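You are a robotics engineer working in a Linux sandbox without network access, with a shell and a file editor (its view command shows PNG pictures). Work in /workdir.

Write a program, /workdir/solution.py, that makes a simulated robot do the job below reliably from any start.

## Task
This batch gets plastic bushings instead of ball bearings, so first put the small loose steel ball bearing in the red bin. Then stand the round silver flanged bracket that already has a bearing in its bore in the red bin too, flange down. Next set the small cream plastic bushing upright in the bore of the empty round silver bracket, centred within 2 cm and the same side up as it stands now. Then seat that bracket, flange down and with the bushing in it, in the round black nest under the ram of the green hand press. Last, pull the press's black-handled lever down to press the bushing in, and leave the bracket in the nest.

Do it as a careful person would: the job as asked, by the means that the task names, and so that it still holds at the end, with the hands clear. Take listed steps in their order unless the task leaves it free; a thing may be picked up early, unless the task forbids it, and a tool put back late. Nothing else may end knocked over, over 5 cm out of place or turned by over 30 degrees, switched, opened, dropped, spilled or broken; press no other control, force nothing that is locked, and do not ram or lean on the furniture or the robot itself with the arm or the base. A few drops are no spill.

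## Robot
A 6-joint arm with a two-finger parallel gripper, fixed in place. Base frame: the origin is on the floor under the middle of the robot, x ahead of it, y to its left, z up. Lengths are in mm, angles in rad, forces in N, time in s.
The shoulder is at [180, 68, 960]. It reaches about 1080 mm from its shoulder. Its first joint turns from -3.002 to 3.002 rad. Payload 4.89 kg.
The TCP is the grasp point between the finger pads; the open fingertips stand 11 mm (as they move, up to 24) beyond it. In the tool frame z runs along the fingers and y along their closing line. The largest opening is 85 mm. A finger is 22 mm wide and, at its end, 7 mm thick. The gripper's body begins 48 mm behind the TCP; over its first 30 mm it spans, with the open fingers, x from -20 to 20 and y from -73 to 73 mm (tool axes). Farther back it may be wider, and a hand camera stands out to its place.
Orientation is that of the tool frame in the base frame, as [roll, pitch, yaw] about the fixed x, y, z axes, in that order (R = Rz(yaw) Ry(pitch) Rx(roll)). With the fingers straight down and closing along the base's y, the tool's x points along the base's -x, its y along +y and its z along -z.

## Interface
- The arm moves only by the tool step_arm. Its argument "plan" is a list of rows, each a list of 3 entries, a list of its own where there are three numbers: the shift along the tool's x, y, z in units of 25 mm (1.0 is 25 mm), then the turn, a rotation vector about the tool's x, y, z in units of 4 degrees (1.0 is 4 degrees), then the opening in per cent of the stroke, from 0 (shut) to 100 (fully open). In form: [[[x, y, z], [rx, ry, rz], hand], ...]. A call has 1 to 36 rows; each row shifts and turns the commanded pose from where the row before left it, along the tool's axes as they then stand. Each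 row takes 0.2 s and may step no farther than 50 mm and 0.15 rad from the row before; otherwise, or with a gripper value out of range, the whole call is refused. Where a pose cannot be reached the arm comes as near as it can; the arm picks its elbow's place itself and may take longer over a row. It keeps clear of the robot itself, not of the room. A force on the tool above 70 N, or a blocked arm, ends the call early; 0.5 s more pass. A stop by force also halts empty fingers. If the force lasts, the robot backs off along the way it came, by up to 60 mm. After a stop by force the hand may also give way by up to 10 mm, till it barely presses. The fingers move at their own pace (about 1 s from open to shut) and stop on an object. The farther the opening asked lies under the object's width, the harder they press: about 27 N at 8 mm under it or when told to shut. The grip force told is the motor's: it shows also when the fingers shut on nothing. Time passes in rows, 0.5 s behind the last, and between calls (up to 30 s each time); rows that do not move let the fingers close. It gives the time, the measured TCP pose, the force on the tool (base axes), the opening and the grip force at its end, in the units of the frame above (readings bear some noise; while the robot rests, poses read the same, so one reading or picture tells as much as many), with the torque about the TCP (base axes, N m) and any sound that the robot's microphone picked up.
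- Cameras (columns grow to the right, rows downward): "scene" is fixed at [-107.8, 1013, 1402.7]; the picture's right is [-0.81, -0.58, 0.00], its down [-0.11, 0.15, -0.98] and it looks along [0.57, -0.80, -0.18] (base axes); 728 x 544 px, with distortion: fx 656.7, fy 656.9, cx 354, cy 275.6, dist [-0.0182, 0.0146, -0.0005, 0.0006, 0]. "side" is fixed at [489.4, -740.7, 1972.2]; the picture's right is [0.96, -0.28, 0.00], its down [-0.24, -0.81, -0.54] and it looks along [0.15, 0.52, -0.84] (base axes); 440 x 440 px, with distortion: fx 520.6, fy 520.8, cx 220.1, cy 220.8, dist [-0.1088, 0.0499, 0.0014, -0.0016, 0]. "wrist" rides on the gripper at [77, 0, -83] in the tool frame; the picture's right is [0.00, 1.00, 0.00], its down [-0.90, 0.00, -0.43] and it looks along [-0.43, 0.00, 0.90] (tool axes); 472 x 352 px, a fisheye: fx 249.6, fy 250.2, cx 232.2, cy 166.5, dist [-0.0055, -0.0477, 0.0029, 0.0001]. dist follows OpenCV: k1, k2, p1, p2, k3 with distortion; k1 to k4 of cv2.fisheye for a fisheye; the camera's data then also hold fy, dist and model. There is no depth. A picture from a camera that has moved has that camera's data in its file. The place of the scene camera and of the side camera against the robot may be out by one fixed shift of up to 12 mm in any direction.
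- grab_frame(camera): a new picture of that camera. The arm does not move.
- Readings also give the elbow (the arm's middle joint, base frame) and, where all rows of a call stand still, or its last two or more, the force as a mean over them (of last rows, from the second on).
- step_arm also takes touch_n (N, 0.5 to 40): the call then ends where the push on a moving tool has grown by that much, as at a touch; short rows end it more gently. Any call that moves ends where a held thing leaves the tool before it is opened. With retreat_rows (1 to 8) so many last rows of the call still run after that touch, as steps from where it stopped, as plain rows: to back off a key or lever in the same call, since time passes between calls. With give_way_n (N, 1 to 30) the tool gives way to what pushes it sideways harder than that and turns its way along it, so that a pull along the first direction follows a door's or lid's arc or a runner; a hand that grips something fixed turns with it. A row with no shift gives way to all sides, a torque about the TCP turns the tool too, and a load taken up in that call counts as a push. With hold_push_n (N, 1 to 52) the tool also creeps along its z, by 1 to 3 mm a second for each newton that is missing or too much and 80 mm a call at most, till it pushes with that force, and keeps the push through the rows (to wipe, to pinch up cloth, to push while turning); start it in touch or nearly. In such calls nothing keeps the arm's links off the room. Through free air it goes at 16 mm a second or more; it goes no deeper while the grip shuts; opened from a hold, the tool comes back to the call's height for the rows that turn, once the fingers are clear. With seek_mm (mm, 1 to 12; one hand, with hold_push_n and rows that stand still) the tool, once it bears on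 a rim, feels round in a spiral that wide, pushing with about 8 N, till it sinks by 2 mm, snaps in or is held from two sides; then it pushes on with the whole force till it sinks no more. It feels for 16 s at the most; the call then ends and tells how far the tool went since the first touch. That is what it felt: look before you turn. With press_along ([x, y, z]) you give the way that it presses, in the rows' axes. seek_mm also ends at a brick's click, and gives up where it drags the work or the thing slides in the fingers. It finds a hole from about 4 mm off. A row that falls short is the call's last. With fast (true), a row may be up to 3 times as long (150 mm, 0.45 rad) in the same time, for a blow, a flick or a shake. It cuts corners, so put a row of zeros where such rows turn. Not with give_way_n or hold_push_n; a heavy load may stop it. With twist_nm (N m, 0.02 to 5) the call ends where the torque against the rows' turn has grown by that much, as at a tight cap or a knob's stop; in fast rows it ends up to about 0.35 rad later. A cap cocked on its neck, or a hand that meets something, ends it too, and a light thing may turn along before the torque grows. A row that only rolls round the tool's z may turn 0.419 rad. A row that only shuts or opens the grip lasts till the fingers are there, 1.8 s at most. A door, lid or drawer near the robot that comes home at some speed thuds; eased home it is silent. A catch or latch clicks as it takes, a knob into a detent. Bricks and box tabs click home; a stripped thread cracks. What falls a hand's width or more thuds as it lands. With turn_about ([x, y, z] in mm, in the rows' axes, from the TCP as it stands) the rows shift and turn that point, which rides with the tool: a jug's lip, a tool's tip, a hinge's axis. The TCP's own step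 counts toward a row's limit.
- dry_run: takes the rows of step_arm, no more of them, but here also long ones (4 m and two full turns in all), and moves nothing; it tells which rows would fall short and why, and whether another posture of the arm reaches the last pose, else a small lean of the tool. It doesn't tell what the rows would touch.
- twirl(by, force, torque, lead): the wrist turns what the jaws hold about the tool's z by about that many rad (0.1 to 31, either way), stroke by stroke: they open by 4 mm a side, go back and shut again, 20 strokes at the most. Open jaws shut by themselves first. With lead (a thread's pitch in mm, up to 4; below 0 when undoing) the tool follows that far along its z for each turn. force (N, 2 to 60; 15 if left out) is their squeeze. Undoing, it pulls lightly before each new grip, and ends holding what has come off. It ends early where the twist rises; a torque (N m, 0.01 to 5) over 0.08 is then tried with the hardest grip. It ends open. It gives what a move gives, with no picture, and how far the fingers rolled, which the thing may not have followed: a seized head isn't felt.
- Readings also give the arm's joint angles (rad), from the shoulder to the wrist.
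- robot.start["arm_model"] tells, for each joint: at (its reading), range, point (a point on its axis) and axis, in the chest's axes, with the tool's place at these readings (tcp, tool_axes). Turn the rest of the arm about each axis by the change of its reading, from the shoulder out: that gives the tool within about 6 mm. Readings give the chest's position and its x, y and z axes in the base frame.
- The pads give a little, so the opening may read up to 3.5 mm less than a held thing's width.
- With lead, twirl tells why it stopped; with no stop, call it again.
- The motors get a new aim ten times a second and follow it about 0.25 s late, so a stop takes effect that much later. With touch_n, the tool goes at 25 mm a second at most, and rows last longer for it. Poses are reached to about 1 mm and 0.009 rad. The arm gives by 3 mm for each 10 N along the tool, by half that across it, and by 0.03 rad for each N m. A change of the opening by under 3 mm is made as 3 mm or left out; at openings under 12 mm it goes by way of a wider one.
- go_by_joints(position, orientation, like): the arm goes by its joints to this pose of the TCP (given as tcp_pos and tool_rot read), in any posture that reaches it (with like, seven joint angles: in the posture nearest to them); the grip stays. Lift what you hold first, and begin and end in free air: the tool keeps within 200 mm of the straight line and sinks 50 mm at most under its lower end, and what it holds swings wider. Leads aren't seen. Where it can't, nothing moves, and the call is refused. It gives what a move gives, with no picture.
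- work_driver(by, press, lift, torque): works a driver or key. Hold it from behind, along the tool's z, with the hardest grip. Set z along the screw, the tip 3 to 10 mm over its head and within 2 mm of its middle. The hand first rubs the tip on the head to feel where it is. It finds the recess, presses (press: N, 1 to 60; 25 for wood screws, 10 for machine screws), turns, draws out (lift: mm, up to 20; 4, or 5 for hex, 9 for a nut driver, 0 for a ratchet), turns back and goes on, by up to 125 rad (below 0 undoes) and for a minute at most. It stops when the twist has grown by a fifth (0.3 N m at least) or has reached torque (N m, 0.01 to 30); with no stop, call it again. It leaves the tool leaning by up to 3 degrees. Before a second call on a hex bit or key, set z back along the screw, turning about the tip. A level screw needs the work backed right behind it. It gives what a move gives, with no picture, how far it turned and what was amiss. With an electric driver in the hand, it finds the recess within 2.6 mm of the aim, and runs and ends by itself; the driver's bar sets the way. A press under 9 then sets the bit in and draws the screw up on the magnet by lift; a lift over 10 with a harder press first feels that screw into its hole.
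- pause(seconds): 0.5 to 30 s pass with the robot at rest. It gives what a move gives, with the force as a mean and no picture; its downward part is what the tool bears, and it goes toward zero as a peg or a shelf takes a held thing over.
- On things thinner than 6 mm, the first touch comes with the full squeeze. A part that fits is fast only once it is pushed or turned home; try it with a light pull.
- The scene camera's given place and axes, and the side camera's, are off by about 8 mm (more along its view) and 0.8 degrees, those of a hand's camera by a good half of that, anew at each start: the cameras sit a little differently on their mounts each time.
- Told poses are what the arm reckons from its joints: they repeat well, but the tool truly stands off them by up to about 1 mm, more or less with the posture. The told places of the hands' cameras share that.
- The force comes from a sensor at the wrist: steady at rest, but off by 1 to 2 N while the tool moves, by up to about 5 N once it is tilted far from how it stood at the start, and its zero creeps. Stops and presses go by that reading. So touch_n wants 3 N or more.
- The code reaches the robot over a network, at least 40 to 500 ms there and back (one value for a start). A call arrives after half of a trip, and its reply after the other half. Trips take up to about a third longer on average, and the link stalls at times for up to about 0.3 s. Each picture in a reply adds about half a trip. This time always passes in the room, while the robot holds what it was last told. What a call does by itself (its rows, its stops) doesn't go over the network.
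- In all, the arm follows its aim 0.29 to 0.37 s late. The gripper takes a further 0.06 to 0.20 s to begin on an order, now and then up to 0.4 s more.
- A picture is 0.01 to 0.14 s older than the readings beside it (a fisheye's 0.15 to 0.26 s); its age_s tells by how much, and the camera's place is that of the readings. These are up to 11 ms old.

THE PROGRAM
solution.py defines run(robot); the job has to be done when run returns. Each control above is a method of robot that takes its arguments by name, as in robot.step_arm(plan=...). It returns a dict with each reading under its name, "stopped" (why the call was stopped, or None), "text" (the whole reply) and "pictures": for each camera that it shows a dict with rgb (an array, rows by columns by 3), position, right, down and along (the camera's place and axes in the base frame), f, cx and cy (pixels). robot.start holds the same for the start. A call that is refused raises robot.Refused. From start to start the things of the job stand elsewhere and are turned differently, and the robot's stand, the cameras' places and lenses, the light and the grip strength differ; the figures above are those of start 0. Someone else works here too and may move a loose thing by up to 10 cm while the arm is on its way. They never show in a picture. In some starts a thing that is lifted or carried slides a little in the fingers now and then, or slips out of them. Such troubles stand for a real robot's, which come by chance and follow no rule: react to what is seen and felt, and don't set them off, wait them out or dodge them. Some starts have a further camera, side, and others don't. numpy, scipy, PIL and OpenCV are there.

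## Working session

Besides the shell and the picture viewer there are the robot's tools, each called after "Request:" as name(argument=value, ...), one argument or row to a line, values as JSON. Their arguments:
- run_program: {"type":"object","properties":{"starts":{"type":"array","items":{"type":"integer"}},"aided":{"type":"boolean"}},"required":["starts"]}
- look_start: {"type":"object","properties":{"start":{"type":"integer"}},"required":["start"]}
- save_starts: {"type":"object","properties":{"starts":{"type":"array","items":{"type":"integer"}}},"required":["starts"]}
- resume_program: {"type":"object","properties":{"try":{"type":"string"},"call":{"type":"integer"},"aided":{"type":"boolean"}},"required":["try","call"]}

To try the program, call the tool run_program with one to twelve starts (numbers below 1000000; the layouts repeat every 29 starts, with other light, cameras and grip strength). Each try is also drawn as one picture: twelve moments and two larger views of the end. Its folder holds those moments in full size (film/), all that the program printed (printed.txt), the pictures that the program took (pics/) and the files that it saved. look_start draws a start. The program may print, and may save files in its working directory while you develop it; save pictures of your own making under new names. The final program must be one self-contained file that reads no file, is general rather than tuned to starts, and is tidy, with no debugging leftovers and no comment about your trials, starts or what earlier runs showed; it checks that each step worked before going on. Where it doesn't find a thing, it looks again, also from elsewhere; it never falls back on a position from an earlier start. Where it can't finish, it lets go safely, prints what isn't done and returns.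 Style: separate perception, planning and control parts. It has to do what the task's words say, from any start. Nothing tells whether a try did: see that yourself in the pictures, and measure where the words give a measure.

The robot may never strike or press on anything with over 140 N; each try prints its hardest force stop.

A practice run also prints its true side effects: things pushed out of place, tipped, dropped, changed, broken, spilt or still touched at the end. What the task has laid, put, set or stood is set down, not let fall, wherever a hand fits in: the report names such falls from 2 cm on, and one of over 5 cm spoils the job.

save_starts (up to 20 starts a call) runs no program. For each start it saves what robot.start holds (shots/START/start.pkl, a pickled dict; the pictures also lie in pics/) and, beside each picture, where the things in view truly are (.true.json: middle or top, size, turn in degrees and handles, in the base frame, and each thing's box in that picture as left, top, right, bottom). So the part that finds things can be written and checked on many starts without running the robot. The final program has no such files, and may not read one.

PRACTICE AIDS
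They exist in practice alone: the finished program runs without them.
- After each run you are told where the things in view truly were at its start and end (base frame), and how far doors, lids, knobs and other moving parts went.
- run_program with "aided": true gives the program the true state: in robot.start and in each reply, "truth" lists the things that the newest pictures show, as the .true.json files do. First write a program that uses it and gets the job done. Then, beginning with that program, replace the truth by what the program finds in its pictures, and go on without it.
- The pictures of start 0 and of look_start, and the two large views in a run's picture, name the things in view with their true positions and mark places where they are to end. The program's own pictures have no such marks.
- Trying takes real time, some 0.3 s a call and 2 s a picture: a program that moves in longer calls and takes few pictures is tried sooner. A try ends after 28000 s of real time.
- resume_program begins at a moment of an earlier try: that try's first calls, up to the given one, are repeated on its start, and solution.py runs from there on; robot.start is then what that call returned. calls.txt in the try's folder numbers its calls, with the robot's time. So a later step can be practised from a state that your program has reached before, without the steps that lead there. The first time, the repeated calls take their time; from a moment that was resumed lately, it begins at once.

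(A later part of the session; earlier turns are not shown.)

```bash
cd /workdir; cat src/b_perception.py | sed -n 420,490p; cat src/c_planning.py
```

```text
        if shot.opening > STROKE - 1.5:
            self.open_shots.append(shot)
        return View(shot, self.mount, held_spheres)

    def measure_station(self):
        """Measure the camera's mount, and with it the press and the tape beside it."""
        mount, met = find_mount(self.open_shots)
        if met < 0.6:
            raise Trouble("the fingers do not show well in the hand camera")
        self.mount = mount
        views = [View(shot, mount) for shot in self.press_shots]
        press, met = measure_press(views, self.scene.press)
        if met < 0.45:
            raise Trouble("the nest does not show well")
        self.scene.press = press
        self.scene.tape = next(filter(None, (find_tape(view, press) for view in views[::-1])), None)

    def watch_bin(self, view):
        """Follow the bin, and take the parts in it along when it has been moved."""
        scene, known = self.scene, self.scene.bin
        outline = BinOutline(view, scene.press)
        frame = outline.fit(known)
        self.bin_in_sight = bool(frame or known and outline.confirms(known))
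        if not frame:
            if outline.hits is not None and (not known or outline.contradicts(known)):
                self.stray_red = outline.middle
            return
        self.stray_red = None
        distance = np.linalg.norm(view.position - frame.origin - BIN_RIM_Z * UP)
        if known and outline.confirms(known) and distance > self.bin_seen_from:
            return
        if known:
            frame.yaw = known.yaw + wrap(2 * (frame.yaw - known.yaw)) / 2
            for kind, foot in scene.parts.items():
                if in_bin(scene, foot):
                    scene.parts[kind] = frame.to_base(known.to_local(foot))
        scene.bin, self.bin_seen_from = frame, distance

    def sightings(self, view, place, reach):
        """The parts in plain sight near a place, whatever they stand on, the surest first."""
        scene, found = self.scene, []
        blocks = obstacles(scene, without=scene.parts)
        for level in np.unique(resting_height(scene, level_grid(place, reach, reach / 8))):
            middle = place * [1, 1, 0] + level * UP
            for sighting in find_parts(view, middle, reach, self.LEAD_SCORE):
                sight = np.linspace(sighting.foot + 10 * UP, view.position, 40)[None]
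                if (abs(resting_height(scene, sighting.foot) - level) < 1
                        and over_bench(scene.press, sighting.foot, (4, 20))
                        and distance_to_blocks(sight, np.zeros(1), blocks)[0] > 0):
                    found.append(sighting)
        return sorted(found, key=lambda sighting: -sighting.score)

    def identify(self, view, place, expected=()):
        """Note the part that stands in the middle of a close view."""
        parts = self.scene.parts
        for sighting in self.sightings(view, place, 20)[:1]:
            kind = sighting.kind
            least = self.scores[kind] if kind in parts else self.SURE_SCORE
            if kind in expected or sighting.score > least:
                parts[kind], self.scores[kind] = sighting.foot, sighting.score

    def measure(self, view, kind):
        """The place of a part that should stand about where it was last seen."""
        for sighting in self.sightings(view, self.scene.parts[kind], 12):
            if abs(sighting.kind.radius - kind.radius) < 5:
                return sighting.foot
        raise Trouble(f"the {kind.label} is not where it was")
# ======================================================================================
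# Planning
# ======================================================================================
# A pose is [x, y, z, heading, tilt, roll] of the TCP. With no tilt the fingers point down;
# a tilt leans them forward along the heading, with the camera trailing below; the roll turns
# the tool about its own axis. Paths run straight in these six numbers, so that a held part
# stays upright between two poses of equal tilt.

FINGERS_DOWN = np.diag([-1.0, 1.0, -1.0])
TRAVEL_MARGIN = 16.0     # room kept around the robot on its way
WORK_MARGIN = 3.0        # room kept around the hand at a part
HOVER = 34.0             # height of the last look over a place
SAFE_HEIGHT = 97.0       # at this height over a place the hand and its load clear the bin
NEST_HOVER = NEST_RIM + 10
NEST_TILT = 45 * DEG     # keeps the hand clear of both the bench and the ram
GRASP_TILTS = np.array([0, 8, 15, 22, -8, -15, -22, 30, -30, 38, -38, 45]) * DEG
HANDLE_OPENING, HANDLE_STANDOFF = 56.0, 75.0


def make_pose(position, heading, tilt=0.0, roll=0.0):
    return np.array([*position, heading, tilt, roll], float)


def shifted(pose, shift):
    return pose + np.concatenate([shift, np.zeros(3)])


def backed_off(pose, distance):
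    return shifted(pose, -distance * tool_axes(pose)[:, 2])


def tool_axes(poses):
    poses = np.asarray(poses)
    angles = poses[..., 3:] * [1, -1, -1]
    return Rotation.from_euler("ZYZ", angles).as_matrix() @ FINGERS_DOWN


def poses_from_axes(positions, axes):
    """Poses for a run of well tilted tool frames, with no jumps in their angles."""
    heading, tilt, roll = Rotation.from_matrix(axes @ FINGERS_DOWN).as_euler("ZYZ").T
    angles = np.column_stack([wrap(heading + np.pi), tilt, wrap(np.pi - roll)])
    return np.hstack([positions, np.unwrap(angles, axis=0)])


def sample_path(corners, stride, turn):
    """Poses along a path, at most a stride and a turn apart."""
    poses = [corners[0]]
    for start, end in zip(corners, corners[1:]):
        change = end - start
        count = max(np.linalg.norm(change[:3]) / stride, np.abs(change[3:]).sum() / turn, 1)
        poses.extend(np.linspace(start, end, int(np.ceil(count)) + 1)[1:])
    return np.array(poses)


@dataclass
class Hold:
    """A part in the fingers: the hand's tilt, and where the part's foot lies in the tool's frame."""
    kind: Kind
    tilt: float
    in_hand: np.ndarray

    def pose(self, foot, heading):
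        """The pose that puts the part on a given spot."""
        pose = make_pose(foot, heading, self.tilt)
        return shifted(pose, -tool_axes(pose) @ self.in_hand)

    def spheres(self):
        """Spheres that fill the part, in the tool's frame."""
        angles = np.arange(12) * 30 * DEG
        ring = np.column_stack([np.cos(angles), np.sin(angles), np.zeros(12)])
        points = np.vstack([ring * (self.kind.radius - 4) + 4 * UP,
                            ring * 6 + (self.kind.height - 4) * UP])
        points = points @ tool_axes(make_pose(np.zeros(3), 0.0, self.tilt)) + self.in_hand
        return np.column_stack([points, np.full(len(points), 4.0)])


def planned_hold(kind, tilt, off_middle):
    """A hold that puts the lowest corner of the fingertips at the part's gripping height."""
    corner = 10.0 * np.clip(tilt / (30 * DEG), -1, 1)
    lowest = np.array([corner, 0.0, fingertip_reach(np.mean(kind.widths))])
    rise = kind.tip_height + (11.0 - abs(corner)) * abs(np.sin(tilt))
    upright = tool_axes(make_pose(np.zeros(3), 0.0, tilt))
    return Hold(kind, tilt, lowest + np.array([off_middle, 0.0, -rise]) @ upright)


class Kinematics:
    """The arm in the posture it starts in: elbow up, wrist beside the forearm."""

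    def __init__(self, start):
        model = start["arm_model"]
        base, shoulder, _, elbow, wrist, knuckle, flange = np.array(model["point"], float)
        sideways, outward = np.array(model["axis"][1]), -np.array(model["axis"][5])
        self.base = np.array(start["chest position"]) + base
        self.upper_arm = np.linalg.norm(np.cross(elbow - shoulder, sideways))
        self.forearm = np.linalg.norm(np.cross(wrist - elbow, sideways))
        self.offsets = [(point - base) @ sideways for point in (shoulder, elbow, knuckle)]
        self.wrist_link = (flange - knuckle) @ outward
        self.tool_length = (model["tcp"] - knuckle) @ np.array(model["tool_axes"][2])
        self.limits = np.delete(np.array(model["range"]), 2, axis=0) + [0.12, -0.12]
        self.limits[2, 0] = 0.3                      # elbow short of stretched
        self.limits[4] = 0.35, np.pi - 0.35          # wrist short of its singular line

    def solve(self, poses):
        """Joint angles, whether they are allowed, and spheres that fill the arm's links."""
        axes = tool_axes(poses)
        centre = poses[:, :3] - self.tool_length * axes[:, :, 2] - self.base
        spread = self.offsets[2] / np.maximum(np.hypot(centre[:, 0], centre[:, 1]), 1e-6)
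        swing = wrap(np.arctan2(centre[:, 1], centre[:, 0]) - np.arcsin(np.minimum(spread, 1)))
        radial = np.column_stack([np.cos(swing), np.sin(swing), np.zeros(len(swing))])
        sideways = np.cross(UP, radial)
        outward = unit(np.cross(axes[:, :, 2], sideways))
        knuckle = centre - self.wrist_link * outward
        out, high = (knuckle * radial).sum(1), knuckle[:, 2]
        fold = ((out ** 2 + high ** 2 - self.upper_arm ** 2 - self.forearm ** 2)
                / (2 * self.upper_arm * self.forearm))
        bend = np.arccos(np.clip(fold, -1, 1))
        lean = np.arctan2(out, high) - np.arctan2(
            self.forearm * np.sin(bend), self.upper_arm + self.forearm * np.cos(bend))
        pitch = np.arctan2(-outward[:, 2], (outward * radial).sum(1))
        joints = np.column_stack([
            swing, lean, bend, wrap(lean + bend - pitch - 1.8) + 1.8,
            np.arccos(np.clip((axes[:, :, 2] * sideways).sum(1), -1, 1)),
            np.arctan2((axes[:, :, 1] * outward).sum(1), -(axes[:, :, 0] * outward).sum(1))])
        allowed = ((joints > self.limits[:, 0]) & (joints < self.limits[:, 1])).all(1)
        allowed &= spread < 0.7

        upper = self.upper_arm * (np.sin(lean)[:, None] * radial + np.cos(lean)[:, None] * UP)
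        shoulder, elbow = self.offsets[0] * sideways, upper + self.offsets[1] * sideways
        wrist = knuckle + (self.offsets[1] - self.offsets[2]) * sideways
        links = [(shoulder + upper / 2, shoulder + upper, 4, 72), (elbow, elbow, 1, 72),
                 (elbow, wrist + 22 * unit(wrist - elbow), 10, 61),
                 (wrist - 12 * sideways, knuckle + 12 * sideways, 5, 51),
                 (knuckle - 16 * outward, centre + 4 * outward, 4, 50),
                 (centre - 18 * axes[:, :, 2], centre + 20 * axes[:, :, 2], 2, 50)]
        centres = np.concatenate([np.linspace(a, b, n, axis=1) for a, b, n, _ in links], axis=1)
        radii = np.concatenate([np.full(n, radius) for _, _, n, radius in links])
        return joints, allowed, centres + self.base, radii

    def unwound(self, pose, like):
        """The same pose, its angles chosen so that the last joint need not pass its stop."""
        joints = self.solve(np.array([pose, like]))[0]
        pose = pose.copy()
        pose[5] = like[5] + wrap(pose[5] - like[5])
        wound = [q[5] - q[0] + p[3] - p[5] for q, p in zip(joints, (pose, like))]
        pose[3] -= 2 * np.pi * np.round((wound[0] - wound[1]) / (2 * np.pi))
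        return pose

    def bearing_of(self, point):
        """The heading that points from the robot to a place."""
        return np.arctan2(point[1] - self.base[1], point[0] - self.base[0])


class Planner:
    """Chooses grasps, places and ways that the arm reaches with room to spare."""

    def __init__(self, kinematics, scene):
        self.arm, self.scene = kinematics, scene
        self.random = np.random.default_rng(0)
        self.padding = 0.0       # more room around the arm's links, once they have been blocked
        self.variety = 0.0       # how far to stray from the best choice, once that has failed

    def room(self, poses, spheres, blocks, floor=None):
        """The least gap around the robot at each pose; far below zero where out of reach."""
        poses = np.atleast_2d(poses)
        gaps = np.full(len(poses), -1000.0)
        _, allowed, links, link_radii = self.arm.solve(poses)
        for chosen in np.array_split(np.flatnonzero(allowed), 1 + allowed.sum() // 400):
            if not len(chosen):
                continue
            hand = (poses[chosen, None, :3]
                    + spheres[:, :3] @ tool_axes(poses[chosen]).transpose(0, 2, 1))
            centres = np.concatenate([hand, links[chosen]], axis=1)
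            radii = np.concatenate([spheres[:, 3], link_radii + self.padding])
            gap = distance_to_blocks(centres, radii, blocks)
            to_forearm = np.linalg.norm(hand[:, ::6, None] - links[chosen, None, :13], axis=3)
            gap = np.minimum(gap, to_forearm.min((1, 2)) - 80)
            headroom = centres[..., 2] - radii - BENCH_Z
            if floor is None:
                headroom = headroom[:, radii > 10]
            gaps[chosen] = np.minimum(gap, headroom.min(1) + (floor or 0.0))
        return gaps

    def room_along(self, corners, spheres, blocks, floor=None):
        poses = sample_path(corners, 12.0, 0.08)
        if len(poses) > 1 and np.abs(np.diff(self.arm.solve(poses)[0], axis=0)).max() > 0.45:
            return -1000.0
        return self.room(poses, spheres, blocks, floor).min()

    def room_in_descent(self, poses, spheres, blocks, heights):
        """The least gap on the way straight down to each pose."""
        gaps = self.room(poses, spheres, blocks)
        for height in heights:
            open_ = gaps > 0
            if open_.any():
                above = shifted(poses[open_], height * UP)
                gaps[open_] = np.minimum(gaps[open_], self.room(above, spheres, blocks))
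        return gaps

    def merit(self, poses, gaps, enough=14.0):
        """Favours room, then an upright hand, a bent elbow and an unwound wrist."""
        joints = self.arm.solve(poses)[0]
        merit = (np.minimum(gaps, enough) - 0.12 * np.abs(poses[:, 4]) / DEG
                 - 14 * np.maximum(0.65 - joints[:, 2], 0) - 0.7 * np.abs(joints[:, 5]))
        merit += self.random.normal(0, self.variety, len(poses))
        return np.where(gaps >= WORK_MARGIN, merit, -np.inf)

    # ---- ways ----

    def lifted_clear(self, pose, spheres, blocks):
        """The lowest pose straight over this one that has room to travel."""
        stack = np.array([shifted(pose, height * UP) for height in np.arange(0, 170, 8.0)])
        gaps = self.room(stack, spheres, blocks, floor=0.0)
        blocked = np.flatnonzero(gaps < min(gaps[0], WORK_MARGIN) - 2)
        gaps = np.minimum(gaps[:blocked[0]] if len(blocked) else gaps, TRAVEL_MARGIN + 3)
        best = int(np.argmax(gaps - 0.5 * np.arange(len(gaps))))
        return stack[best], gaps[best]

    def way(self, start, goal, spheres, blocks, loaded=False):
        """Corners of a free path from one pose to another; a load is kept over the bench."""
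        def cost(between):
            corners = np.array([first, *between, last])
            steps = np.diff(corners, axis=0)
            off_bench = ~over_bench(self.scene.press, corners[1:-1, :3], (-25, 0))
            return (np.linalg.norm(steps[:, :3], axis=1).sum() + 300 * loaded * off_bench.sum()
                    + 12 * (np.abs(steps).sum(1) > 1).sum())

        goal = self.arm.unwound(goal, start)
        first, first_gap = self.lifted_clear(start, spheres, blocks)
        last, last_gap = self.lifted_clear(goal, spheres, blocks)
        if last_gap < WORK_MARGIN:
            raise OutOfReach("the place is out of reach")
        margin = min(TRAVEL_MARGIN, first_gap - 1, last_gap - 1)
        for detours in (self.plain_detours(first, last), self.random_detours(first, last)):
            for between in sorted(detours, key=cost):
                if between and self.room(np.array(between), spheres, blocks, 0.0).min() < margin:
                    continue
                if self.room_along([first, *between, last], spheres, blocks, 0.0) >= margin:
                    return [start, first, *between, last, goal]
        raise OutOfReach("no free way was found")

    def plain_detours(self, first, last):
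        """Ways that rise, draw back from the press and the shelf, or do both."""
        press = self.scene.press

        def moved(pose, height, depth):
            u, v, z = press.to_local(pose[:3])
            return make_pose(press.to_base([min(u, depth), v, max(z, height)]), *pose[3:])

        yield []
        for height in (0, 835, 865, 895, 930, 980):
            for depth in (np.inf, 40, -20, -62, -120, -200, -280):
                rise, sink = moved(first, height, np.inf), moved(last, height, np.inf)
                out, back = moved(first, height, depth), moved(last, height, depth)
                yield from ([rise, out, back, sink], [rise, out, sink], [rise, back, sink])

    def random_detours(self, first, last):
        for _ in range(250):
            between = [first + share * (last - first) for share in np.sort(self.random.random(2))]
            for pose in between:
                pose[:4] += self.random.normal([0, 0, 60, 0], [130, 130, 80, 0.4])
            yield between

    # ---- grasps and places ----

    def headings(self, hold, foot, without=()):
        """Poses that hold a part on a spot, and their merits."""
        headings = self.arm.bearing_of(foot) + np.arange(-180, 180, 7.5) * DEG
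        poses = np.array([hold.pose(foot, heading) for heading in headings])
        blocks = obstacles(self.scene, without=(hold.kind, *without))
        gaps = self.room_in_descent(poses, hand_spheres(hold.kind.opening), blocks,
                                    (15, HOVER, 60, SAFE_HEIGHT))
        return poses, self.merit(poses, gaps)

    def bore_places(self, hold):
        """Poses that hold the bushing as deep in the bracket as the fingers go, and their merits."""
        foot = self.scene.parts[EMPTY] + (BOSS_HEIGHT - BUSHING.tip_height) * UP
        return self.headings(hold, foot, without=(EMPTY,))

    def bin_places(self, hold):
        """Poses that stand a held part on a free spot in the bin, and their merits."""
        kind, scene = hold.kind, self.scene
        span = BIN_INNER - kind.radius - 12
        spots = scene.bin.to_base([(u, v, BIN_FLOOR_Z) for u in np.linspace(-span[0], span[0], 7)
                                   for v in np.linspace(-span[1], span[1], 5)])
        for other, foot in scene.parts.items():
            if other is not kind:
                spots = spots[np.linalg.norm(spots - foot, axis=1) > 46]
        turned = np.array([hold.pose(np.zeros(3), scene.bin.yaw + turn)
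                           for turn in np.arange(0, 360, 15) * DEG])
        poses = np.concatenate([shifted(turned, spot) for spot in spots])
        spheres = np.vstack([hand_spheres(kind.opening), hold.spheres()])
        blocks = obstacles(scene, without=(kind,))
        gaps = self.room_in_descent(poses, spheres, blocks, (40, SAFE_HEIGHT))
        central = np.linalg.norm(scene.bin.to_local(spots)[:, :2], axis=1) < 30
        crowding = np.repeat(8 * central * (kind is BEARING), len(turned))    # the bracket comes next
        return poses, self.merit(poses, gaps, enough=18.0) - crowding

    def bench_place(self, hold, start):
        """A pose that stands a held part on an open spot of the bench, before the shelf."""
        spots = self.scene.press.to_base([(u, v, BENCH_Z) for u in (-30, 10, 50)
                                          for v in range(150, 620, 30)])
        blocks = obstacles(self.scene, without=(hold.kind,))
        gaps = distance_to_blocks(spots[:, None] + 6 * UP, np.zeros(1), blocks, horizon=110.0)
        order = np.argsort(0.03 * np.linalg.norm(spots - start[:3], axis=1) - gaps)
        for spot in spots[order][gaps[order] > hold.kind.radius + 15]:
            pose = self.choose(*self.headings(hold, spot), start)
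            if pose is not None:
                return pose
        raise Trouble("there is no open spot on the bench")

    def wrist_turns(self, poses, others):
        """How far the wrist's joints turn, all told, from each pose to each of the others."""
        wrists, other_wrists = (self.arm.solve(group)[0][:, 3:] for group in (poses, others))
        return np.abs(wrists[:, None] - other_wrists).sum(2)

    def choose(self, poses, merits, start):
        """The best of some poses to go to from a given one, or None."""
        merits = merits - 1.5 * self.wrist_turns(poses, start[None])[:, 0]
        return poses[np.argmax(merits)] if np.isfinite(merits.max()) else None

    def grasp(self, kind, places=None, tilts=GRASP_TILTS):
        """The grasp that does best over taking the part, carrying it and setting it down, or None."""
        best, best_merit = None, -np.inf
        for off_middle, tilt in product((0, 5, -5), tilts):
            if off_middle and abs(tilt) > 20 * DEG:
                continue
            hold = planned_hold(kind, tilt, off_middle)
            poses, merits = self.headings(hold, self.scene.parts[kind])
            merits = merits - 1.2 * abs(off_middle)
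            if places and merits.max() > best_merit:
                goals, goal_merits = places(hold)
                merits = np.max(np.minimum(merits[:, None], goal_merits)
                                - 1.5 * self.wrist_turns(poses, goals), axis=1)
            if merits.max() > best_merit:
                best, best_merit = poses[np.argmax(merits)], merits.max()
        return best

    def nest_approach(self, hold):
        """Poses beside the press, seated in the nest, and drawn back from it."""
        press, spheres = self.scene.press, hand_spheres(FITTED.opening)
        blocks = obstacles(self.scene, without=(FITTED,))
        best, best_merit = None, -np.inf
        for offset, entry in product(np.arange(-60, 31, 10) * DEG, np.array([95, 125, 180]) * DEG):
            heading = press.yaw + offset
            seated = hold.pose(press.to_base([0, 0, NEST_Z]), heading)
            over = shifted(seated, NEST_HOVER * UP)
            beside = shifted(over, turn_z(press.yaw + entry) @ [105, 0, 0])
            away = shifted(over, turn_z(heading) @ [-125, 0, 8])
            if self.room_along([seated, over, away], spheres, blocks) > WORK_MARGIN:
                gap = self.room_along([beside, over], spheres, blocks)
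                merit = self.merit(seated[None], np.array([gap]))[0] - 3 * abs(offset) - 4 * entry
                if merit > best_merit:
                    best, best_merit = np.array([beside, seated, away]), merit
        if best is None:
            raise Trouble("the hand cannot reach the nest")
        return best

    def lever_arc(self, angles, around, slant, flip):
        """Poses that turn with the handle, with one finger before it and one behind."""
        press = self.scene.press
        swings = Rotation.from_rotvec(np.outer(LEVER_LEAN - angles, [0, 1, 0])).as_matrix()
        pointing = turn_z(-around) @ [np.sin(slant), 0.0, -np.cos(slant)]
        closing = turn_z(-around) @ [0.0, flip, 0.0]
        grip = np.column_stack([np.cross(closing, pointing), closing, pointing])
        positions = press.to_base(LEVER_PIVOT + swings @ (HANDLE_REACH * UP + 2 * pointing))
        return poses_from_axes(positions, turn_z(press.yaw) @ swings @ grip)

    def lever_grip(self):
        """How far round the handle, how slanted and which side up the hand holds it."""
        blocks, spheres = obstacles(self.scene, lever=False), hand_spheres(HANDLE_OPENING)
        best, best_merit = None, -np.inf
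        for grip in product(np.arange(35, 76, 5) * DEG, np.arange(70, 91, 5) * DEG, (1, -1)):
            arc = self.lever_arc(np.linspace(0, LEVER_TRAVEL, 11), *grip)
            corners = np.array([backed_off(arc[0], HANDLE_STANDOFF), *arc])
            joints, allowed = self.arm.solve(corners)[:2]
            merit = grip[0] + 1.5 * min(joints[:, 2].min(), 0.7) + np.sin(joints[:, 4]).min()
            merit -= max(np.abs(joints[:, 5]).max() - 2.5, 0)
            if allowed.all() and merit > best_merit:
                if self.room_along(corners, spheres, blocks) > 12:
                    best, best_merit = grip, merit
        if best is None:
            raise Trouble("the arm cannot follow the lever")
        return best

    # ---- places to look from ----

    def viewpoint(self, target, distance, spheres, tilts, slope, turn):
        """A pose with a clear view down on a place, at about a given slope and heading."""
        offsets, tilts, aims = np.array(list(product(
            np.arange(-150, 151, 15) * DEG, tilts, np.arange(5, 36, 10) * DEG))).T
        headings, slopes = self.scene.press.yaw + turn + offsets, tilts + aims
        eyes = target + distance * np.column_stack([
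            -np.sin(slopes) * np.cos(headings), -np.sin(slopes) * np.sin(headings), np.cos(slopes)])
        poses = np.column_stack([eyes, headings, tilts, np.zeros(len(eyes))])
        poses[:, :3] -= tool_axes(poses) @ HAND_CAMERA

        blocks = obstacles(self.scene, without=self.scene.parts)
        sight = np.linspace(target + 4 * UP, eyes, 30, axis=1)[:, 1:]
        tall = blocks[blocks[:, 2] + blocks[:, 5] > target[2] + 20]
        hidden = np.maximum(26 - distance_to_blocks(sight, np.zeros(1), tall), 0)
        costs = np.abs(offsets) + 2 * np.abs(slopes - slope) + np.abs(tilts) + 0.15 * hidden
        costs += self.random.normal(0, 0.2 * self.variety, len(costs))
        costs[self.room(poses, spheres, blocks, floor=0.0) < TRAVEL_MARGIN + 4] = np.inf
        if np.isinf(costs.min()):
            raise OutOfReach("there is no place to look from")
        return poses[np.argmin(costs)]

    def lookouts(self):
        """Places on the bench to search, each with a heading to look at it from."""
        spots = [(70, 150), (70, 340), (70, 530), (20, -170), (70, 720), (210, 480), (210, 250),
                 (170, 60), (50, -350)]
        return [(self.scene.press.to_base([u, v, BENCH_Z]), turn * DEG)
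                for turn in (0, 70, -70) for u, v in spots]

    def overview(self):
        """A pose well clear of everything, with the press and the bench's edge in sight."""
        return make_pose(self.scene.press.to_base([-200, 200, 1170]), self.scene.press.yaw)
```

```bash
cd /workdir; cat src/d_control.py; cat src/z_dev.py
```

```text
# ======================================================================================
# Control
# ======================================================================================

MAX_ROWS, ROW_SHIFT, ROW_TURN = 36, 25.0, 4 * DEG
TRAVEL_STRIDE, CARRY_STRIDE, GUARDED_STRIDE, FEELING_STRIDE = 38.0, 24.0, 5.0, 1.5
DEAD_BAND, DEAD_TURN = 1.2, 0.006      # how far the arm may rest from the pose it was told
GUARD_FORCE, TOUCH_FORCE, PRESS_FORCE = 7.0, 4.0, 26.0
CLOSE_LOOK, WIDE_LOOK, NEST_LOOK = 205.0, 330.0, 260.0
HANDLE_WIDTHS = (22.0, 33.0)
LEVER_FREE, LEVER_PRESSING, LEVER_END = 80, 86, 94      # degrees; the ram meets the bushing at 87
ATTEMPTS = 8


class Arm:
    """Drives the robot along paths, and keeps track of the pose that it was last told."""

    def __init__(self, robot):
        self.robot, self.reading = robot, robot.start
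        self.told_position, self.told_axes = self.position, self.axes
        self.pose = make_pose(self.position, np.arctan2(-self.axes[1, 0], -self.axes[0, 0]))
        self.trail = self.pose[None]
        self.trim = np.zeros(3)
        self.opening = self.width

    @property
    def position(self):
        return np.array(self.reading["tcp_pos"], float)

    @property
    def axes(self):
        return Rotation.from_euler("xyz", self.reading["tool_rot"]).as_matrix()

    @property
    def width(self):
        return self.reading["gripper_width"]

    def send(self, poses, **options):
        """One call of the robot, with a row for each pose. Tells why it was stopped, if it was."""
        rows, grip = [], float(np.clip(100 * self.opening / STROKE, 0, 100))
        position, axes = self.told_position, self.told_axes
        for target, turned in zip(poses[:, :3] + self.trim, tool_axes(poses)):
            turn = Rotation.from_matrix(axes.T @ turned).as_rotvec()
            shift = axes.T @ (target - position)
            rows.append([np.round(shift / ROW_SHIFT, 6).tolist(),
                         np.round(turn / ROW_TURN, 6).tolist(), grip])
            position, axes = target, turned
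        try:
            self.reading = self.robot.step_arm(plan=rows, **options)
        except self.robot.Refused as refusal:
            raise Trouble(f"a move was refused: {refusal}") from refusal
        if self.reading["stopped"]:
            self.take_stock(sample_path([self.pose, *poses], 2.0, 0.01))
        else:
            self.pose = poses[-1]
            self.reckon(position, axes)
        return self.reading["stopped"]

    def reckon(self, position, axes):
        """Keep the told pose within the arm's dead band of the measured one."""
        slack = position - self.position
        twist = Rotation.from_matrix(self.axes.T @ axes).as_rotvec()
        band = DEAD_BAND + 0.3 * np.linalg.norm(self.reading["ft_force"])
        turn = DEAD_TURN + 0.03 * np.linalg.norm(self.reading["ft_torque"])
        self.told_position = self.position + unit(slack) * min(np.linalg.norm(slack), band)
        twist = unit(twist) * min(np.linalg.norm(twist), turn)
        self.told_axes = self.axes @ Rotation.from_rotvec(twist).as_matrix()

    def nearest(self, path):
        """The index of the pose on a path that the tool is nearest to."""
        return int(np.argmin(np.linalg.norm(path[:, :3] - self.position, axis=1)
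                             + 200 * np.linalg.norm(tool_axes(path) - self.axes, axis=(1, 2))))

    def take_stock(self, path):
        """After a stop, go on from where the tool got to."""
        self.told_position, self.told_axes, self.trim = self.position, self.axes, np.zeros(3)
        self.trail = path[:self.nearest(path) + 1]
        self.pose = make_pose(self.position, *self.trail[-1, 3:])

    def follow(self, corners, stride=TRAVEL_STRIDE, touch=None, smooth=False):
        """Move through the corners. With a touch force, tells whether a touch ended the move."""
        poses, corners = [self.pose], [self.pose, *corners]
        for start, end in zip(corners, corners[1:]):
            if np.abs(end - start).max() > 1e-6:
                poses.extend(sample_path([start, end], stride, 0.12)[1:])
                poses.extend([] if smooth else [end])
        poses = np.array([*poses, corners[-1]])
        options = {"touch_n": touch} if touch else {}
        for first in range(0, len(poses), MAX_ROWS):
            stopped = self.send(poses[first:first + MAX_ROWS], **options)
            if not stopped:
                continue
            if touch and "as much as was asked" in stopped:
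                return True
            if "left the tool" in stopped:
                raise Trouble("the fingers have lost their hold")
            self.send(self.trail[:-30:-4])
            raise Blocked(stopped)
        return False

    def approach(self, *corners):
        """Move slowly through what should be free air, and back if the hand meets something."""
        for corner in corners:
            start = self.pose
            if self.follow([corner], GUARDED_STRIDE, touch=GUARD_FORCE):
                self.follow([start], 2 * GUARDED_STRIDE)
                raise Trouble("the hand met something")

    def rise(self, height, stride=2 * GUARDED_STRIDE):
        self.follow([shifted(self.pose, height * UP)], stride)

    def settle(self):
        """Take up what the arm falls short of its pose, for the moves that follow."""
        for _ in range(2):
            miss = self.pose[:3] - self.position
            if np.linalg.norm(miss[:2]) > 0.3:
                self.trim = np.clip(self.trim + miss * [1, 1, 0], -2.0, 2.0)
                self.follow([])

    def set_opening(self, opening):
        if abs(opening - self.opening) > 1:
            self.opening = opening
            self.send(self.pose[None])

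    def shot(self):
        """A picture of the hand camera, taken when the arm has come to rest."""
        self.send(np.array([self.pose] * 2))
        picture = self.robot.grab_frame(camera="wrist")["pictures"]["wrist"]
        return Shot(picture, self.position, self.axes, self.width)


class Worker:
    """Moves about, looks for things, takes them and sets them down."""

    def __init__(self, robot):
        self.arm, self.scene = Arm(robot), Scene()
        self.planner = Planner(Kinematics(robot.start), self.scene)
        self.eyes = Eyes(self.scene)
        self.hold = None

    # ---- moving ----

    def load_spheres(self):
        return self.hold.spheres() if self.hold else np.zeros((0, 4))

    def spheres(self):
        return np.vstack([hand_spheres(self.arm.width), self.load_spheres()])

    def travel(self, goal, keep_off=()):
        """Go to a pose by a free way. Returns the whole turns that its angles were changed by."""
        arm = self.arm
        blocks = np.array([*obstacles(self.scene), *keep_off])
        *free, end = self.planner.way(arm.pose, goal, self.spheres(), blocks, bool(self.hold))
        arm.trim = np.zeros(3)
        arm.follow(free, CARRY_STRIDE if self.hold else TRAVEL_STRIDE)
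        if np.abs(end - arm.pose).max() > 1e-6:
            arm.approach(end)
        self.check_hold()
        return end - goal

    def check_way_down(self, pose, without):
        """Make sure that nothing has come into the way since it was planned."""
        blocks = obstacles(self.scene, without)
        if (self.eyes.stray_red is not None
                or self.planner.room_along([self.arm.pose, pose], self.spheres(), blocks) < 1):
            raise Trouble("the way down is no longer free")

    # ---- looking ----

    def look(self):
        """Take a picture; each one also tells where the bin stands now."""
        view = self.eyes.view(self.arm.shot(), self.load_spheres())
        self.check_hold()
        self.eyes.watch_bin(view)
        return view

    def go_to_see(self, place, distance, slope=15 * DEG, turn=0.0):
        tilts = [self.hold.tilt] if self.hold else np.array([0, 15, 30, 45]) * DEG
        self.travel(self.planner.viewpoint(place, distance, self.spheres(), tilts, slope, turn))

    def scan(self, place, turn):
        """Look over a stretch of the bench. Returns places where parts may stand."""
        self.go_to_see(place, WIDE_LOOK, 20 * DEG, turn)
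        return [sighting.foot for sighting in self.eyes.sightings(self.look(), place, 230)]

    def inspect(self, place, expected=()):
        """Note which part stands at a place. Returns places near it where others may stand."""
        if place[2] > BIN_FLOOR_Z:
            self.go_to_see(place, NEST_LOOK, 40 * DEG)
        else:
            self.go_to_see(place, CLOSE_LOOK)
        view = self.look()
        self.eyes.identify(view, place, expected)
        if any(kind in self.scene.parts for kind in expected):
            return []
        return [sighting.foot for sighting in self.eyes.sightings(view, place, 115)]

    def search(self, wanted, leads, lookouts):
        """Follow up leads, and look over the bench for more, till one of the wanted parts is known."""
        parts, inspected = self.scene.parts, []
        while not any(kind in parts for kind in wanted):
            leads = [lead for lead in leads if all(np.linalg.norm(lead - place) > 15
                                                   for place in [*parts.values(), *inspected])]
            if not leads and not lookouts:
                raise Trouble(f"the {wanted[0].label} was not found")
            try:
                if leads:
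                    inspected.append(leads[0])
                    leads += self.inspect(leads[0])
                else:
                    leads = self.scan(*lookouts.pop(0))
            except OutOfReach:
                continue
        return leads

    def locate(self, *wanted):
        """Measure a part from close by, and search for it if it is not where it was."""
        parts, leads, lookouts = self.scene.parts, [], self.planner.lookouts()
        for last in [parts.pop(kind) for kind in wanted if kind in parts][:1]:
            leads = self.inspect(last, wanted)
            lookouts = [(last, 0.0), (last, 90 * DEG), *lookouts]
        self.search(wanted, leads, lookouts)

    def find_bin(self):
        """Where the place of the bin is in doubt, look at it from above."""
        for place, turn in self.planner.lookouts()[::2]:
            red = self.eyes.stray_red
            if self.scene.bin and red is None:
                return
            self.go_to_see(place if red is None else red, 280, 10 * DEG, turn)
            self.look()
        raise Trouble("the bin was not found")

    # ---- taking and setting down ----

    def check_hold(self):
        if self.hold and self.arm.width < 8:
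            raise Trouble("the fingers have lost their hold")

    def take(self, kind, grasp):
        """Close in on a part, look at it again, grip it and lift it."""
        arm, parts = self.arm, self.scene.parts
        if grasp is None:
            raise Trouble(f"the hand has no room to take the {kind.label}")
        hover = np.interp(grasp[4], [15 * DEG, NEST_TILT], [HOVER, SAFE_HEIGHT]) * UP
        arm.set_opening(kind.opening)
        grasp = grasp + self.travel(shifted(grasp, SAFE_HEIGHT * UP))
        arm.approach(shifted(grasp, hover))
        foot = self.eyes.measure(self.look(), kind)
        grasp, parts[kind] = shifted(grasp, foot - parts[kind]), foot
        self.check_way_down(grasp, without=(kind,))
        arm.follow([shifted(grasp, hover)], GUARDED_STRIDE)
        arm.approach(grasp)
        in_hand = arm.axes.T @ (foot - arm.position) * [1, 0, 1]
        arm.set_opening(0.0)
        if not kind.widths[0] <= arm.width <= kind.widths[1]:
            arm.set_opening(kind.opening)
            raise Trouble(f"the fingers missed the {kind.label}")
        self.hold = Hold(kind, grasp[4], in_hand)
        del parts[kind]
        arm.rise(14, GUARDED_STRIDE)
        self.check_hold()

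    def feel_down(self, pose, start):
        """Lower the held part gently from a height over a pose; returns the height of the touch."""
        arm, near = self.arm, shifted(pose, start * UP)
        touched = (arm.pose[2] > near[2] + 1 and arm.follow([near], GUARDED_STRIDE, GUARD_FORCE)
                   or arm.follow([shifted(pose, -7 * UP)], FEELING_STRIDE, TOUCH_FORCE))
        self.check_hold()
        if not touched:
            raise Trouble("nothing was felt under the part")
        return arm.position[2] - pose[2]

    def feel_for_seat(self, pose, start, seated, step):
        """Lower the held part into a seat. Where it lands high, try around for a lower spot."""
        def height_at(spot):
            self.arm.rise(pose[2] + start - self.arm.pose[2], GUARDED_STRIDE)
            self.arm.follow([shifted(spot, start * UP)], GUARDED_STRIDE)
            self.arm.settle()
            return self.feel_down(spot, start)

        turns = pose[3] + np.array([0, 180, 90, 270, 45, 225, 135, 315]) * DEG
        spots, heights = [pose, *(shifted(pose, turn_z(turn) @ [step, 0, 0]) for turn in turns)], []
        for spot in spots:
            heights.append(height_at(spot))
            if heights[-1] <= seated or np.ptp(heights) > 4:
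                break
        lowest = int(np.argmin(heights))
        return heights[-1] if lowest == len(heights) - 1 else height_at(spots[lowest])

    def let_go(self):
        """Open the fingers, and note the part under where it was held."""
        arm, hold, self.hold = self.arm, self.hold, None
        foot = arm.position + arm.axes @ hold.in_hand
        foot[2] = resting_height(self.scene, foot)
        self.scene.parts[hold.kind] = foot
        arm.set_opening(hold.kind.opening)

    def set_aside(self):
        """Stand the held part on an open spot of the bench."""
        pose = self.planner.bench_place(self.hold, self.arm.pose)
        pose = pose + self.travel(shifted(pose, HOVER * UP))
        self.feel_down(pose, 12)
        self.let_go()
        self.arm.rise(SAFE_HEIGHT)


class Job(Worker):
    """The steps of the job. Each one checks its result and can be tried again."""

    def find_station(self):
        """Find the press, and with it the bench; then measure it from nearer and nearer."""
        arm, eyes, scene = self.arm, self.eyes, self.scene
        arm.set_opening(STROKE)
        if not scene.press:
            self.look_round()
        self.travel(self.planner.overview())
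        eyes.press_shots = [arm.shot()]
        press = scene.press
        scene.press, score = find_press(eyes.view(eyes.press_shots[0]), press.origin, 70, 4,
                                        press.yaw + np.arange(-7, 8) * DEG)
        if score < 0.5:
            scene.press = press
            raise Trouble("the press does not show well")
        for slope, turn in np.array([(40, 0), (35, -60)]) * DEG:
            self.go_to_see(scene.press.to_base([0, 0, NEST_Z]), NEST_LOOK + 10, slope, turn)
            eyes.press_shots.append(arm.shot())
            eyes.view(eyes.press_shots[-1])
        eyes.measure_station()

    def look_round(self):
        """Look for the press from high up, turning the arm about its foot till it shows."""
        arm, foot = self.arm, self.planner.arm.base * [1, 1, 0]
        start, turned = arm.pose, 0
        for turn in (0, 30, 60, 90, -30, -60, 0):
            arm.follow([make_pose(foot + turn_z(angle) @ (start[:3] - foot), start[3] + angle)
                        for angle in np.linspace(turned, turn, 9) * DEG], smooth=True)
            press, score = find_press(self.eyes.view(arm.shot()), foot, 1150, 10,
                                      np.arange(0, 360, 5) * DEG)
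            turned = turn
            if score > 0.55:
                self.scene.press = press
                return
        raise Trouble("the press was not found")

    def survey(self):
        """Find the bin and all four parts."""
        lookouts = self.planner.lookouts()
        leads = [lead for lookout in lookouts[:3] for lead in self.scan(*lookout)]
        self.find_bin()
        lookouts = lookouts[3:]
        for kind in KINDS:
            leads = self.search((kind,), leads, lookouts)
        self.eyes.measure_station()

    def put_in_bin(self, kind):
        arm, planner, scene = self.arm, self.planner, self.scene
        self.find_bin()
        if not self.hold:
            self.locate(kind)
            grasp = planner.grasp(kind, planner.bin_places)
            if grasp is None and in_bin(scene, scene.parts[kind]):
                return
            self.take(kind, grasp)
        pose = planner.choose(*planner.bin_places(self.hold), arm.pose)
        if pose is None:
            self.set_aside()
            raise Trouble("the hand has no room in the bin")
        pose = pose + self.travel(shifted(pose, SAFE_HEIGHT * UP), keep_off=bin_leeway(scene))
        self.look()
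        if not self.eyes.bin_in_sight:
            self.eyes.stray_red = scene.bin.origin + BIN_RIM_Z * UP
        if not in_bin(scene, arm.position + arm.axes @ self.hold.in_hand):
            raise Trouble("the bin has moved")
        self.check_way_down(pose, without=())
        if self.feel_down(pose, 12) > 12:
            raise Trouble("something is in the way in the bin")
        self.let_go()
        arm.rise(SAFE_HEIGHT)
        self.locate(kind)
        if not in_bin(scene, scene.parts[kind]):
            raise Trouble(f"the {kind.label} is not in the bin")

    def fit_bushing(self):
        arm, planner, parts = self.arm, self.planner, self.scene.parts
        self.locate(EMPTY, FITTED)
        if FITTED in parts:
            parts.pop(BUSHING, None)
            return
        self.find_bin()
        if not self.hold:
            self.locate(BUSHING)
            self.take(BUSHING, planner.grasp(BUSHING, planner.bore_places))
        pose = planner.choose(*planner.bore_places(self.hold), arm.pose)
        if pose is None:
            self.set_aside()
            raise Trouble("the hand has no room at the empty bracket")
        pose = pose + self.travel(shifted(pose, HOVER * UP))
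        foot = self.eyes.measure(self.look(), EMPTY)
        pose, parts[EMPTY] = shifted(pose, foot - parts[EMPTY]), foot
        self.check_way_down(pose, without=(EMPTY,))
        arm.follow([shifted(pose, HOVER * UP)], GUARDED_STRIDE)
        arm.approach(shifted(pose, 17 * UP))
        if self.feel_for_seat(pose, 17, seated=5.0, step=1.3) > 5.0:
            raise Trouble("the bushing does not go into the bore")
        self.let_go()
        del parts[BUSHING]
        arm.rise(SAFE_HEIGHT)
        self.locate(EMPTY, FITTED)
        if FITTED not in parts:
            raise Trouble("the bushing is not in the bore")

    def bracket_in_nest(self):
        """Look at the bracket; tells whether it sits in the nest."""
        self.locate(FITTED, EMPTY)
        if FITTED not in self.scene.parts:
            raise Undone("the bushing has left the bracket")
        return np.linalg.norm(self.scene.press.to_local(self.scene.parts[FITTED])[:2]) < 8

    def seat_bracket(self):
        arm, planner = self.arm, self.planner
        if not self.hold:
            if self.bracket_in_nest():
                return
            self.find_bin()
            grasp = planner.grasp(FITTED, tilts=[NEST_TILT])
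            self.take(FITTED, planner.grasp(FITTED) if grasp is None else grasp)
        if self.hold.tilt != NEST_TILT:
            self.set_aside()
            raise Trouble("the bracket had to be moved to where the hand has room")
        poses = planner.nest_approach(self.hold)
        _, seated, away = poses + self.travel(poses[0])
        arm.approach(shifted(seated, NEST_HOVER * UP))
        self.feel_for_seat(seated, NEST_HOVER, seated=3.5, step=3.5)
        self.let_go()
        lifted = shifted(arm.pose, 9 * UP)
        arm.follow([lifted, backed_off(lifted, 25), away], GUARDED_STRIDE)
        if not self.bracket_in_nest():
            raise Trouble("the bracket is not in the nest")

    def pull_lever(self):
        arm, planner = self.arm, self.planner
        arc = planner.lever_arc(np.arange(LEVER_END + 1) * DEG, *planner.lever_grip())
        arm.set_opening(HANDLE_OPENING)
        arc += self.travel(backed_off(arc[0], HANDLE_STANDOFF))
        standoff = arm.pose
        arm.approach(arc[0])
        try:
            arm.set_opening(0.0)
            self.check_handle()
            arm.follow(arc[4:LEVER_FREE + 1:4], CARRY_STRIDE, smooth=True)
            arm.follow(arc[LEVER_FREE + 1:], 2.5, touch=PRESS_FORCE, smooth=True)
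            self.check_handle()
            if arm.nearest(arc) < LEVER_PRESSING:
                raise Trouble("the lever stopped short")
        finally:
            arm.follow([*arc[:arm.nearest(arc)][::-4], arc[0]], CARRY_STRIDE, smooth=True)
            arm.set_opening(HANDLE_OPENING)
            arm.follow([standoff], 2 * GUARDED_STRIDE)
        if not self.bracket_in_nest():
            raise Undone("the bracket has left the nest")

    def check_handle(self):
        if not HANDLE_WIDTHS[0] < self.arm.width < HANDLE_WIDTHS[1]:
            raise Trouble("the handle is not in the fingers")

    def recover(self, trouble, count):
        """Get ready to try a step again, with other choices each further time."""
        if self.hold and self.arm.width < 8:
            self.let_go()
        self.planner.padding += 7 * isinstance(trouble, Blocked)
        self.planner.variety = min(max(count - 1, 0), 3)

    def withdraw(self):
        """Set down what is still held, and take the hand away from the work."""
        self.planner.padding = self.planner.variety = 0.0
        try:
            if self.hold:
                self.set_aside()
            if self.scene.press:
                self.travel(self.planner.overview())
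        except Trouble as trouble:
            print(f"The hand could not withdraw: {trouble}.")


def run(robot):
    job = Job(robot)
    steps = [("find the press", job.find_station),
             ("find the bin and the parts", job.survey),
             ("put the ball bearing in the bin", lambda: job.put_in_bin(BEARING)),
             ("stand the loaded bracket in the bin", lambda: job.put_in_bin(LOADED)),
             ("set the bushing in the empty bracket", job.fit_bushing),
             ("seat the bracket in the nest", job.seat_bracket),
             ("press the bushing in", job.pull_lever)]
    done, troubles = 0, [0] * len(steps)
    while done < len(steps) and max(troubles) < ATTEMPTS:
        name, step = steps[done]
        try:
            step()
            done += 1
            job.planner.padding = job.planner.variety = 0.0
        except Trouble as trouble:
            print(f"Trying to {name}: {trouble}.")
            troubles[done] += 1
            job.recover(trouble, troubles[done])
            done -= isinstance(trouble, Undone)
    job.withdraw()
    left = "; ".join(name for name, _ in steps[done:])
    print(f"Not done: {left}." if left else "The job is done.")
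import pickle, sys
NAMES=dict(zip((*KINDS,FITTED),('ball bearing','loaded bearing bracket','drive coupling','bearing bracket','bearing bracket')))
TRUTH={}; LOG=[]; NPIC=[0]; JOB=[]; NOTES=[]
def say(*a): NOTES.append(' '.join(map(str,(len(LOG),*a))))
def note(r):
    seen=set()
    for t in r.get('truth',[]):
        n=t['name']+('_top' if 'top' in t else '')
        if n in seen or ('moves' in t and 'ball' in n): n+='_2'
        seen.add(n); TRUTH[n]=t
def stack():
    f=sys._getframe(2); out=[]
    while f and f.f_code.co_name!='run':
        if f.f_code.co_name[0]!='<': out.append(f.f_code.co_name)
        f=f.f_back
    return '/'.join(out[::-1])
class Spy:
    def __init__(s,r): s.r=r; s.start=r.start; s.Refused=r.Refused; note(r.start); pickle.dump(r.start,open('start.pkl','wb'))
    def step_arm(s,**k):
        r=s.r.step_arm(**k); note(r); LOG.append(({**{a:b for a,b in r.items() if a not in('text','pictures')},'where':stack()},len(k['plan']),k.get('touch_n')))
        if r['stopped'] and 'as much as' not in r['stopped']: say('STOP',stack(),r['stopped'][:60],r['tcp_pos'])
        return r
    def grab_frame(s,**k):
        r=s.r.grab_frame(**k); note(r); j=JOB[0]; a=j.arm
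        pickle.dump(dict(pic=r['pictures']['wrist'],position=a.position,axes=a.axes,width=a.width,tag=stack(),truth=dict(TRUTH),call=len(LOG),held=j.load_spheres(),used=j.eyes.mount,
             now=[t['name'] for t in r.get('truth',[])]),open('p%02d.pkl'%NPIC[0],'wb')); NPIC[0]+=1
        return r
def miss(kind,foot):
    t=TRUTH.get(NAMES[kind]); return None if not t else np.round(foot[:2]-t['centre'][:2],1).tolist()+([('TILT',t['tilt'])] if t['tilt']>3 else [])
def hook(cls,name,after):
    f=getattr(cls,name)
    def g(s,*a,**k):
        r=f(s,*a,**k); after(s,r,*a); return r
    g.__code__=g.__code__.replace(co_name='<hook>'); setattr(cls,name,g)
hook(Worker,'__init__',lambda s,r,*a:JOB.append(s))
hook(Eyes,'sightings',lambda s,r,v,p,reach:say('p%d'%(NPIC[0]-1),'sight',reach,[(x.kind.label[:3],round(x.score,2),miss(x.kind,x.foot)) for x in r]))
hook(Worker,'feel_down',lambda s,r,*a:say('touch',s.hold.kind.label,round(r,1)))
hook(Worker,'take',lambda s,r,k,g:say('took',k.label,s.arm.width,'tilt',round(g[4]/DEG)))
def _st(s,r):
    n=TRUTH.get('line press nest_top')
    say('press',s.scene.press,n and (np.round(s.scene.press.origin[:2]-n['top'][:2],1),round(wrap(s.scene.press.yaw-(n['yaw']+90)*DEG)/DEG,2)),'mount',np.round(s.mount[:3],1),np.round(s.mount[3:]/DEG,2),'tape',s.scene.tape and s.scene.press.to_local(s.scene.tape.origin).round())
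hook(Eyes,'measure_station',_st)
hook(Job,'recover',lambda s,r,t,c:say('TROUBLE',t))
hook(Job,'check_handle',lambda s,r:say('handle',s.arm.width,s.arm.reading['ft_force'],TRUTH.get('line press lever',{}).get('now')))
_run=run
def run(robot):
    try: _run(Spy(robot))
    finally: pickle.dump(LOG,open('log.pkl','wb')); open('notes.txt','w').write('\n'.join(NOTES)+'\n')
```

```bash
cd /workdir; cat t_feat4.py; cat pd.py; ls runs
```

```text
from pd import *
rows=[]
for r in RUNS:
    S=shots(r); T=tpress(S[3]); seen=[]
    for j,s in enumerate(S):
        if 'red reject bin' not in s['truth'] or s['width']<25 or len(s.get('held',()))or s['tag'][:4] in('held','bin ','befo','over'): continue
        v=None; B=obstacles(Scene(T,tbin(s)))
        for k in (LOADED,EMPTY):
            P=foot(s,k)
            if P is None or s['truth'][NAMES[k]]['tilt']>3 or 'now' in s and NAMES[k] not in s['now']: continue
            d=v0=np.array(s['pic']['position'])-P; dist=np.linalg.norm(d); slope=np.arccos(d[2]/dist)/DEG
            if slope>52 or dist>300: continue
            key=np.r_[d,P]
            if any(np.abs(key-q).max()<5 for q in seen): continue
            seen.append(key); v=v or view(s)
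            if not v.sample(v.light,level_grid(P+10*UP,18,6))[1].all(): continue
            if distance_to_blocks(np.linspace(P+10*UP,v.position,40)[None],np.zeros(1),B)[0]<5: continue
            f=[x for x in find_parts(v,P,8,.2) if x.kind.radius>20]
            if not f or np.linalg.norm(f[0].foot-P)>4: print('miss',r,j,k.label,round(dist),round(slope)); continue
            lab=0 if k is LOADED else 2 if foot(s,BUSHING) is not None and np.linalg.norm(foot(s,BUSHING)-P)<8 else 1
            rows.append(dict(r=r,j=j,lab=lab,foot=f[0].foot,got=(LOADED,EMPTY,FITTED).index(f[0].kind),score=f[0].score,dist=dist,slope=slope))
pickle.dump(rows,open('/tmp/rows.pkl','wb')); print(len(rows),[sum(x['lab']==l for x in rows) for l in range(3)]); W=[x for x in rows if x['lab']!=x['got']]
print([(x['r'][-3:],x['j'],x['lab'],x['got'],round(x['dist']),round(x['slope'])) for x in W])
rng=np.random.default_rng(1); show=W[:10]+[x for l in range(3) for x in rng.choice([x for x in rows if x['lab']==l],10)]
ims=[]
for x in show:
    im=crop(shots(x['r'])[x['j']],x['foot']+12*UP,28,120); cv2.putText(im,'%d>%d'%(x['lab'],x['got']),(2,12),0,.4,(255,255,0),1); ims.append(im)
dev.grid(ims,10,'v/a.png')
import glob,pickle,sys,os,time,dev
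for f in ('a_geometry','b_perception','c_planning'): exec(compile(open(f'src/{f}.py').read(),f,'exec'))
np.set_printoptions(suppress=True,precision=2,linewidth=170)
NAMES=dict(zip(KINDS,('ball bearing','loaded bearing bracket','drive coupling','bearing bracket')))
RUNS=sorted(os.path.dirname(f)[5:] for f in glob.glob('runs/*/p05.pkl'))
_c={}
def shots(run):
    if run not in _c:
        S=[pickle.load(open(f,'rb')) for f in sorted(glob.glob(f'runs/{run}/p[0-9]*.pkl'),key=lambda f:(len(f),f))[:140]]
        op=[shot(s) for s in S[:6] if s['width']>84]; m,q=find_mount(op)
        for s in S: s['mount']=m; s['q']=q; s['run']=run
        _c[run]=S
    return _c[run]
def shot(s): return Shot(s['pic'],s['position'],s['axes'],s['width'])
def view(s): return View(shot(s),s['mount'],s.get('held',()))
def startview(i):
    s=dev.load(i); return View(Shot(s['pictures']['wrist'],np.array(s['tcp_pos']),Rotation.from_euler('xyz',s['tool_rot']).as_matrix(),85.),np.zeros(6))
def startpress(i): R,o=dev.frame(i); return Frame(o[0],o[1],np.arctan2(R[1,0],R[0,0]))
def foot(s,k):
    t=s['truth'].get(NAMES[k]); return None if t is None else np.array([*t['centre'][:2],t['foot_top_z'][0]],float)
def tpress(s): n=s['truth'].get('line press nest_top') or shots(s['run'])[3]['truth']['line press nest_top']; return Frame(*n['top'][:2],(n['yaw']+90)*DEG)
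def tbin(s): b=s['truth']['red reject bin']; return Frame(*b['centre'][:2],b['yaw']*DEG)
def crop(s,P,half=32,size=150):
    v=view(s); uv=v.project(P); r=half*v.focal[0]/np.linalg.norm(P-v.position)
    M=np.array([[2*r/size,0,uv[0]-r],[0,2*r/size,uv[1]-r]]); return dev.gam(cv2.warpAffine(s['pic']['rgb'],M,(size,size),flags=cv2.INTER_CUBIC|cv2.WARP_INVERSE_MAP),.8)
003_start0
004_start24
005_start29
006_start29
007_start1
007_start11
007_start19
007_start29
007_start6
007_start8
008_start0
009_start1
010_start15
010_start16
010_start19
010_start23
010_start25
010_start5
011_start17
011_start2
011_start23
011_start6
```

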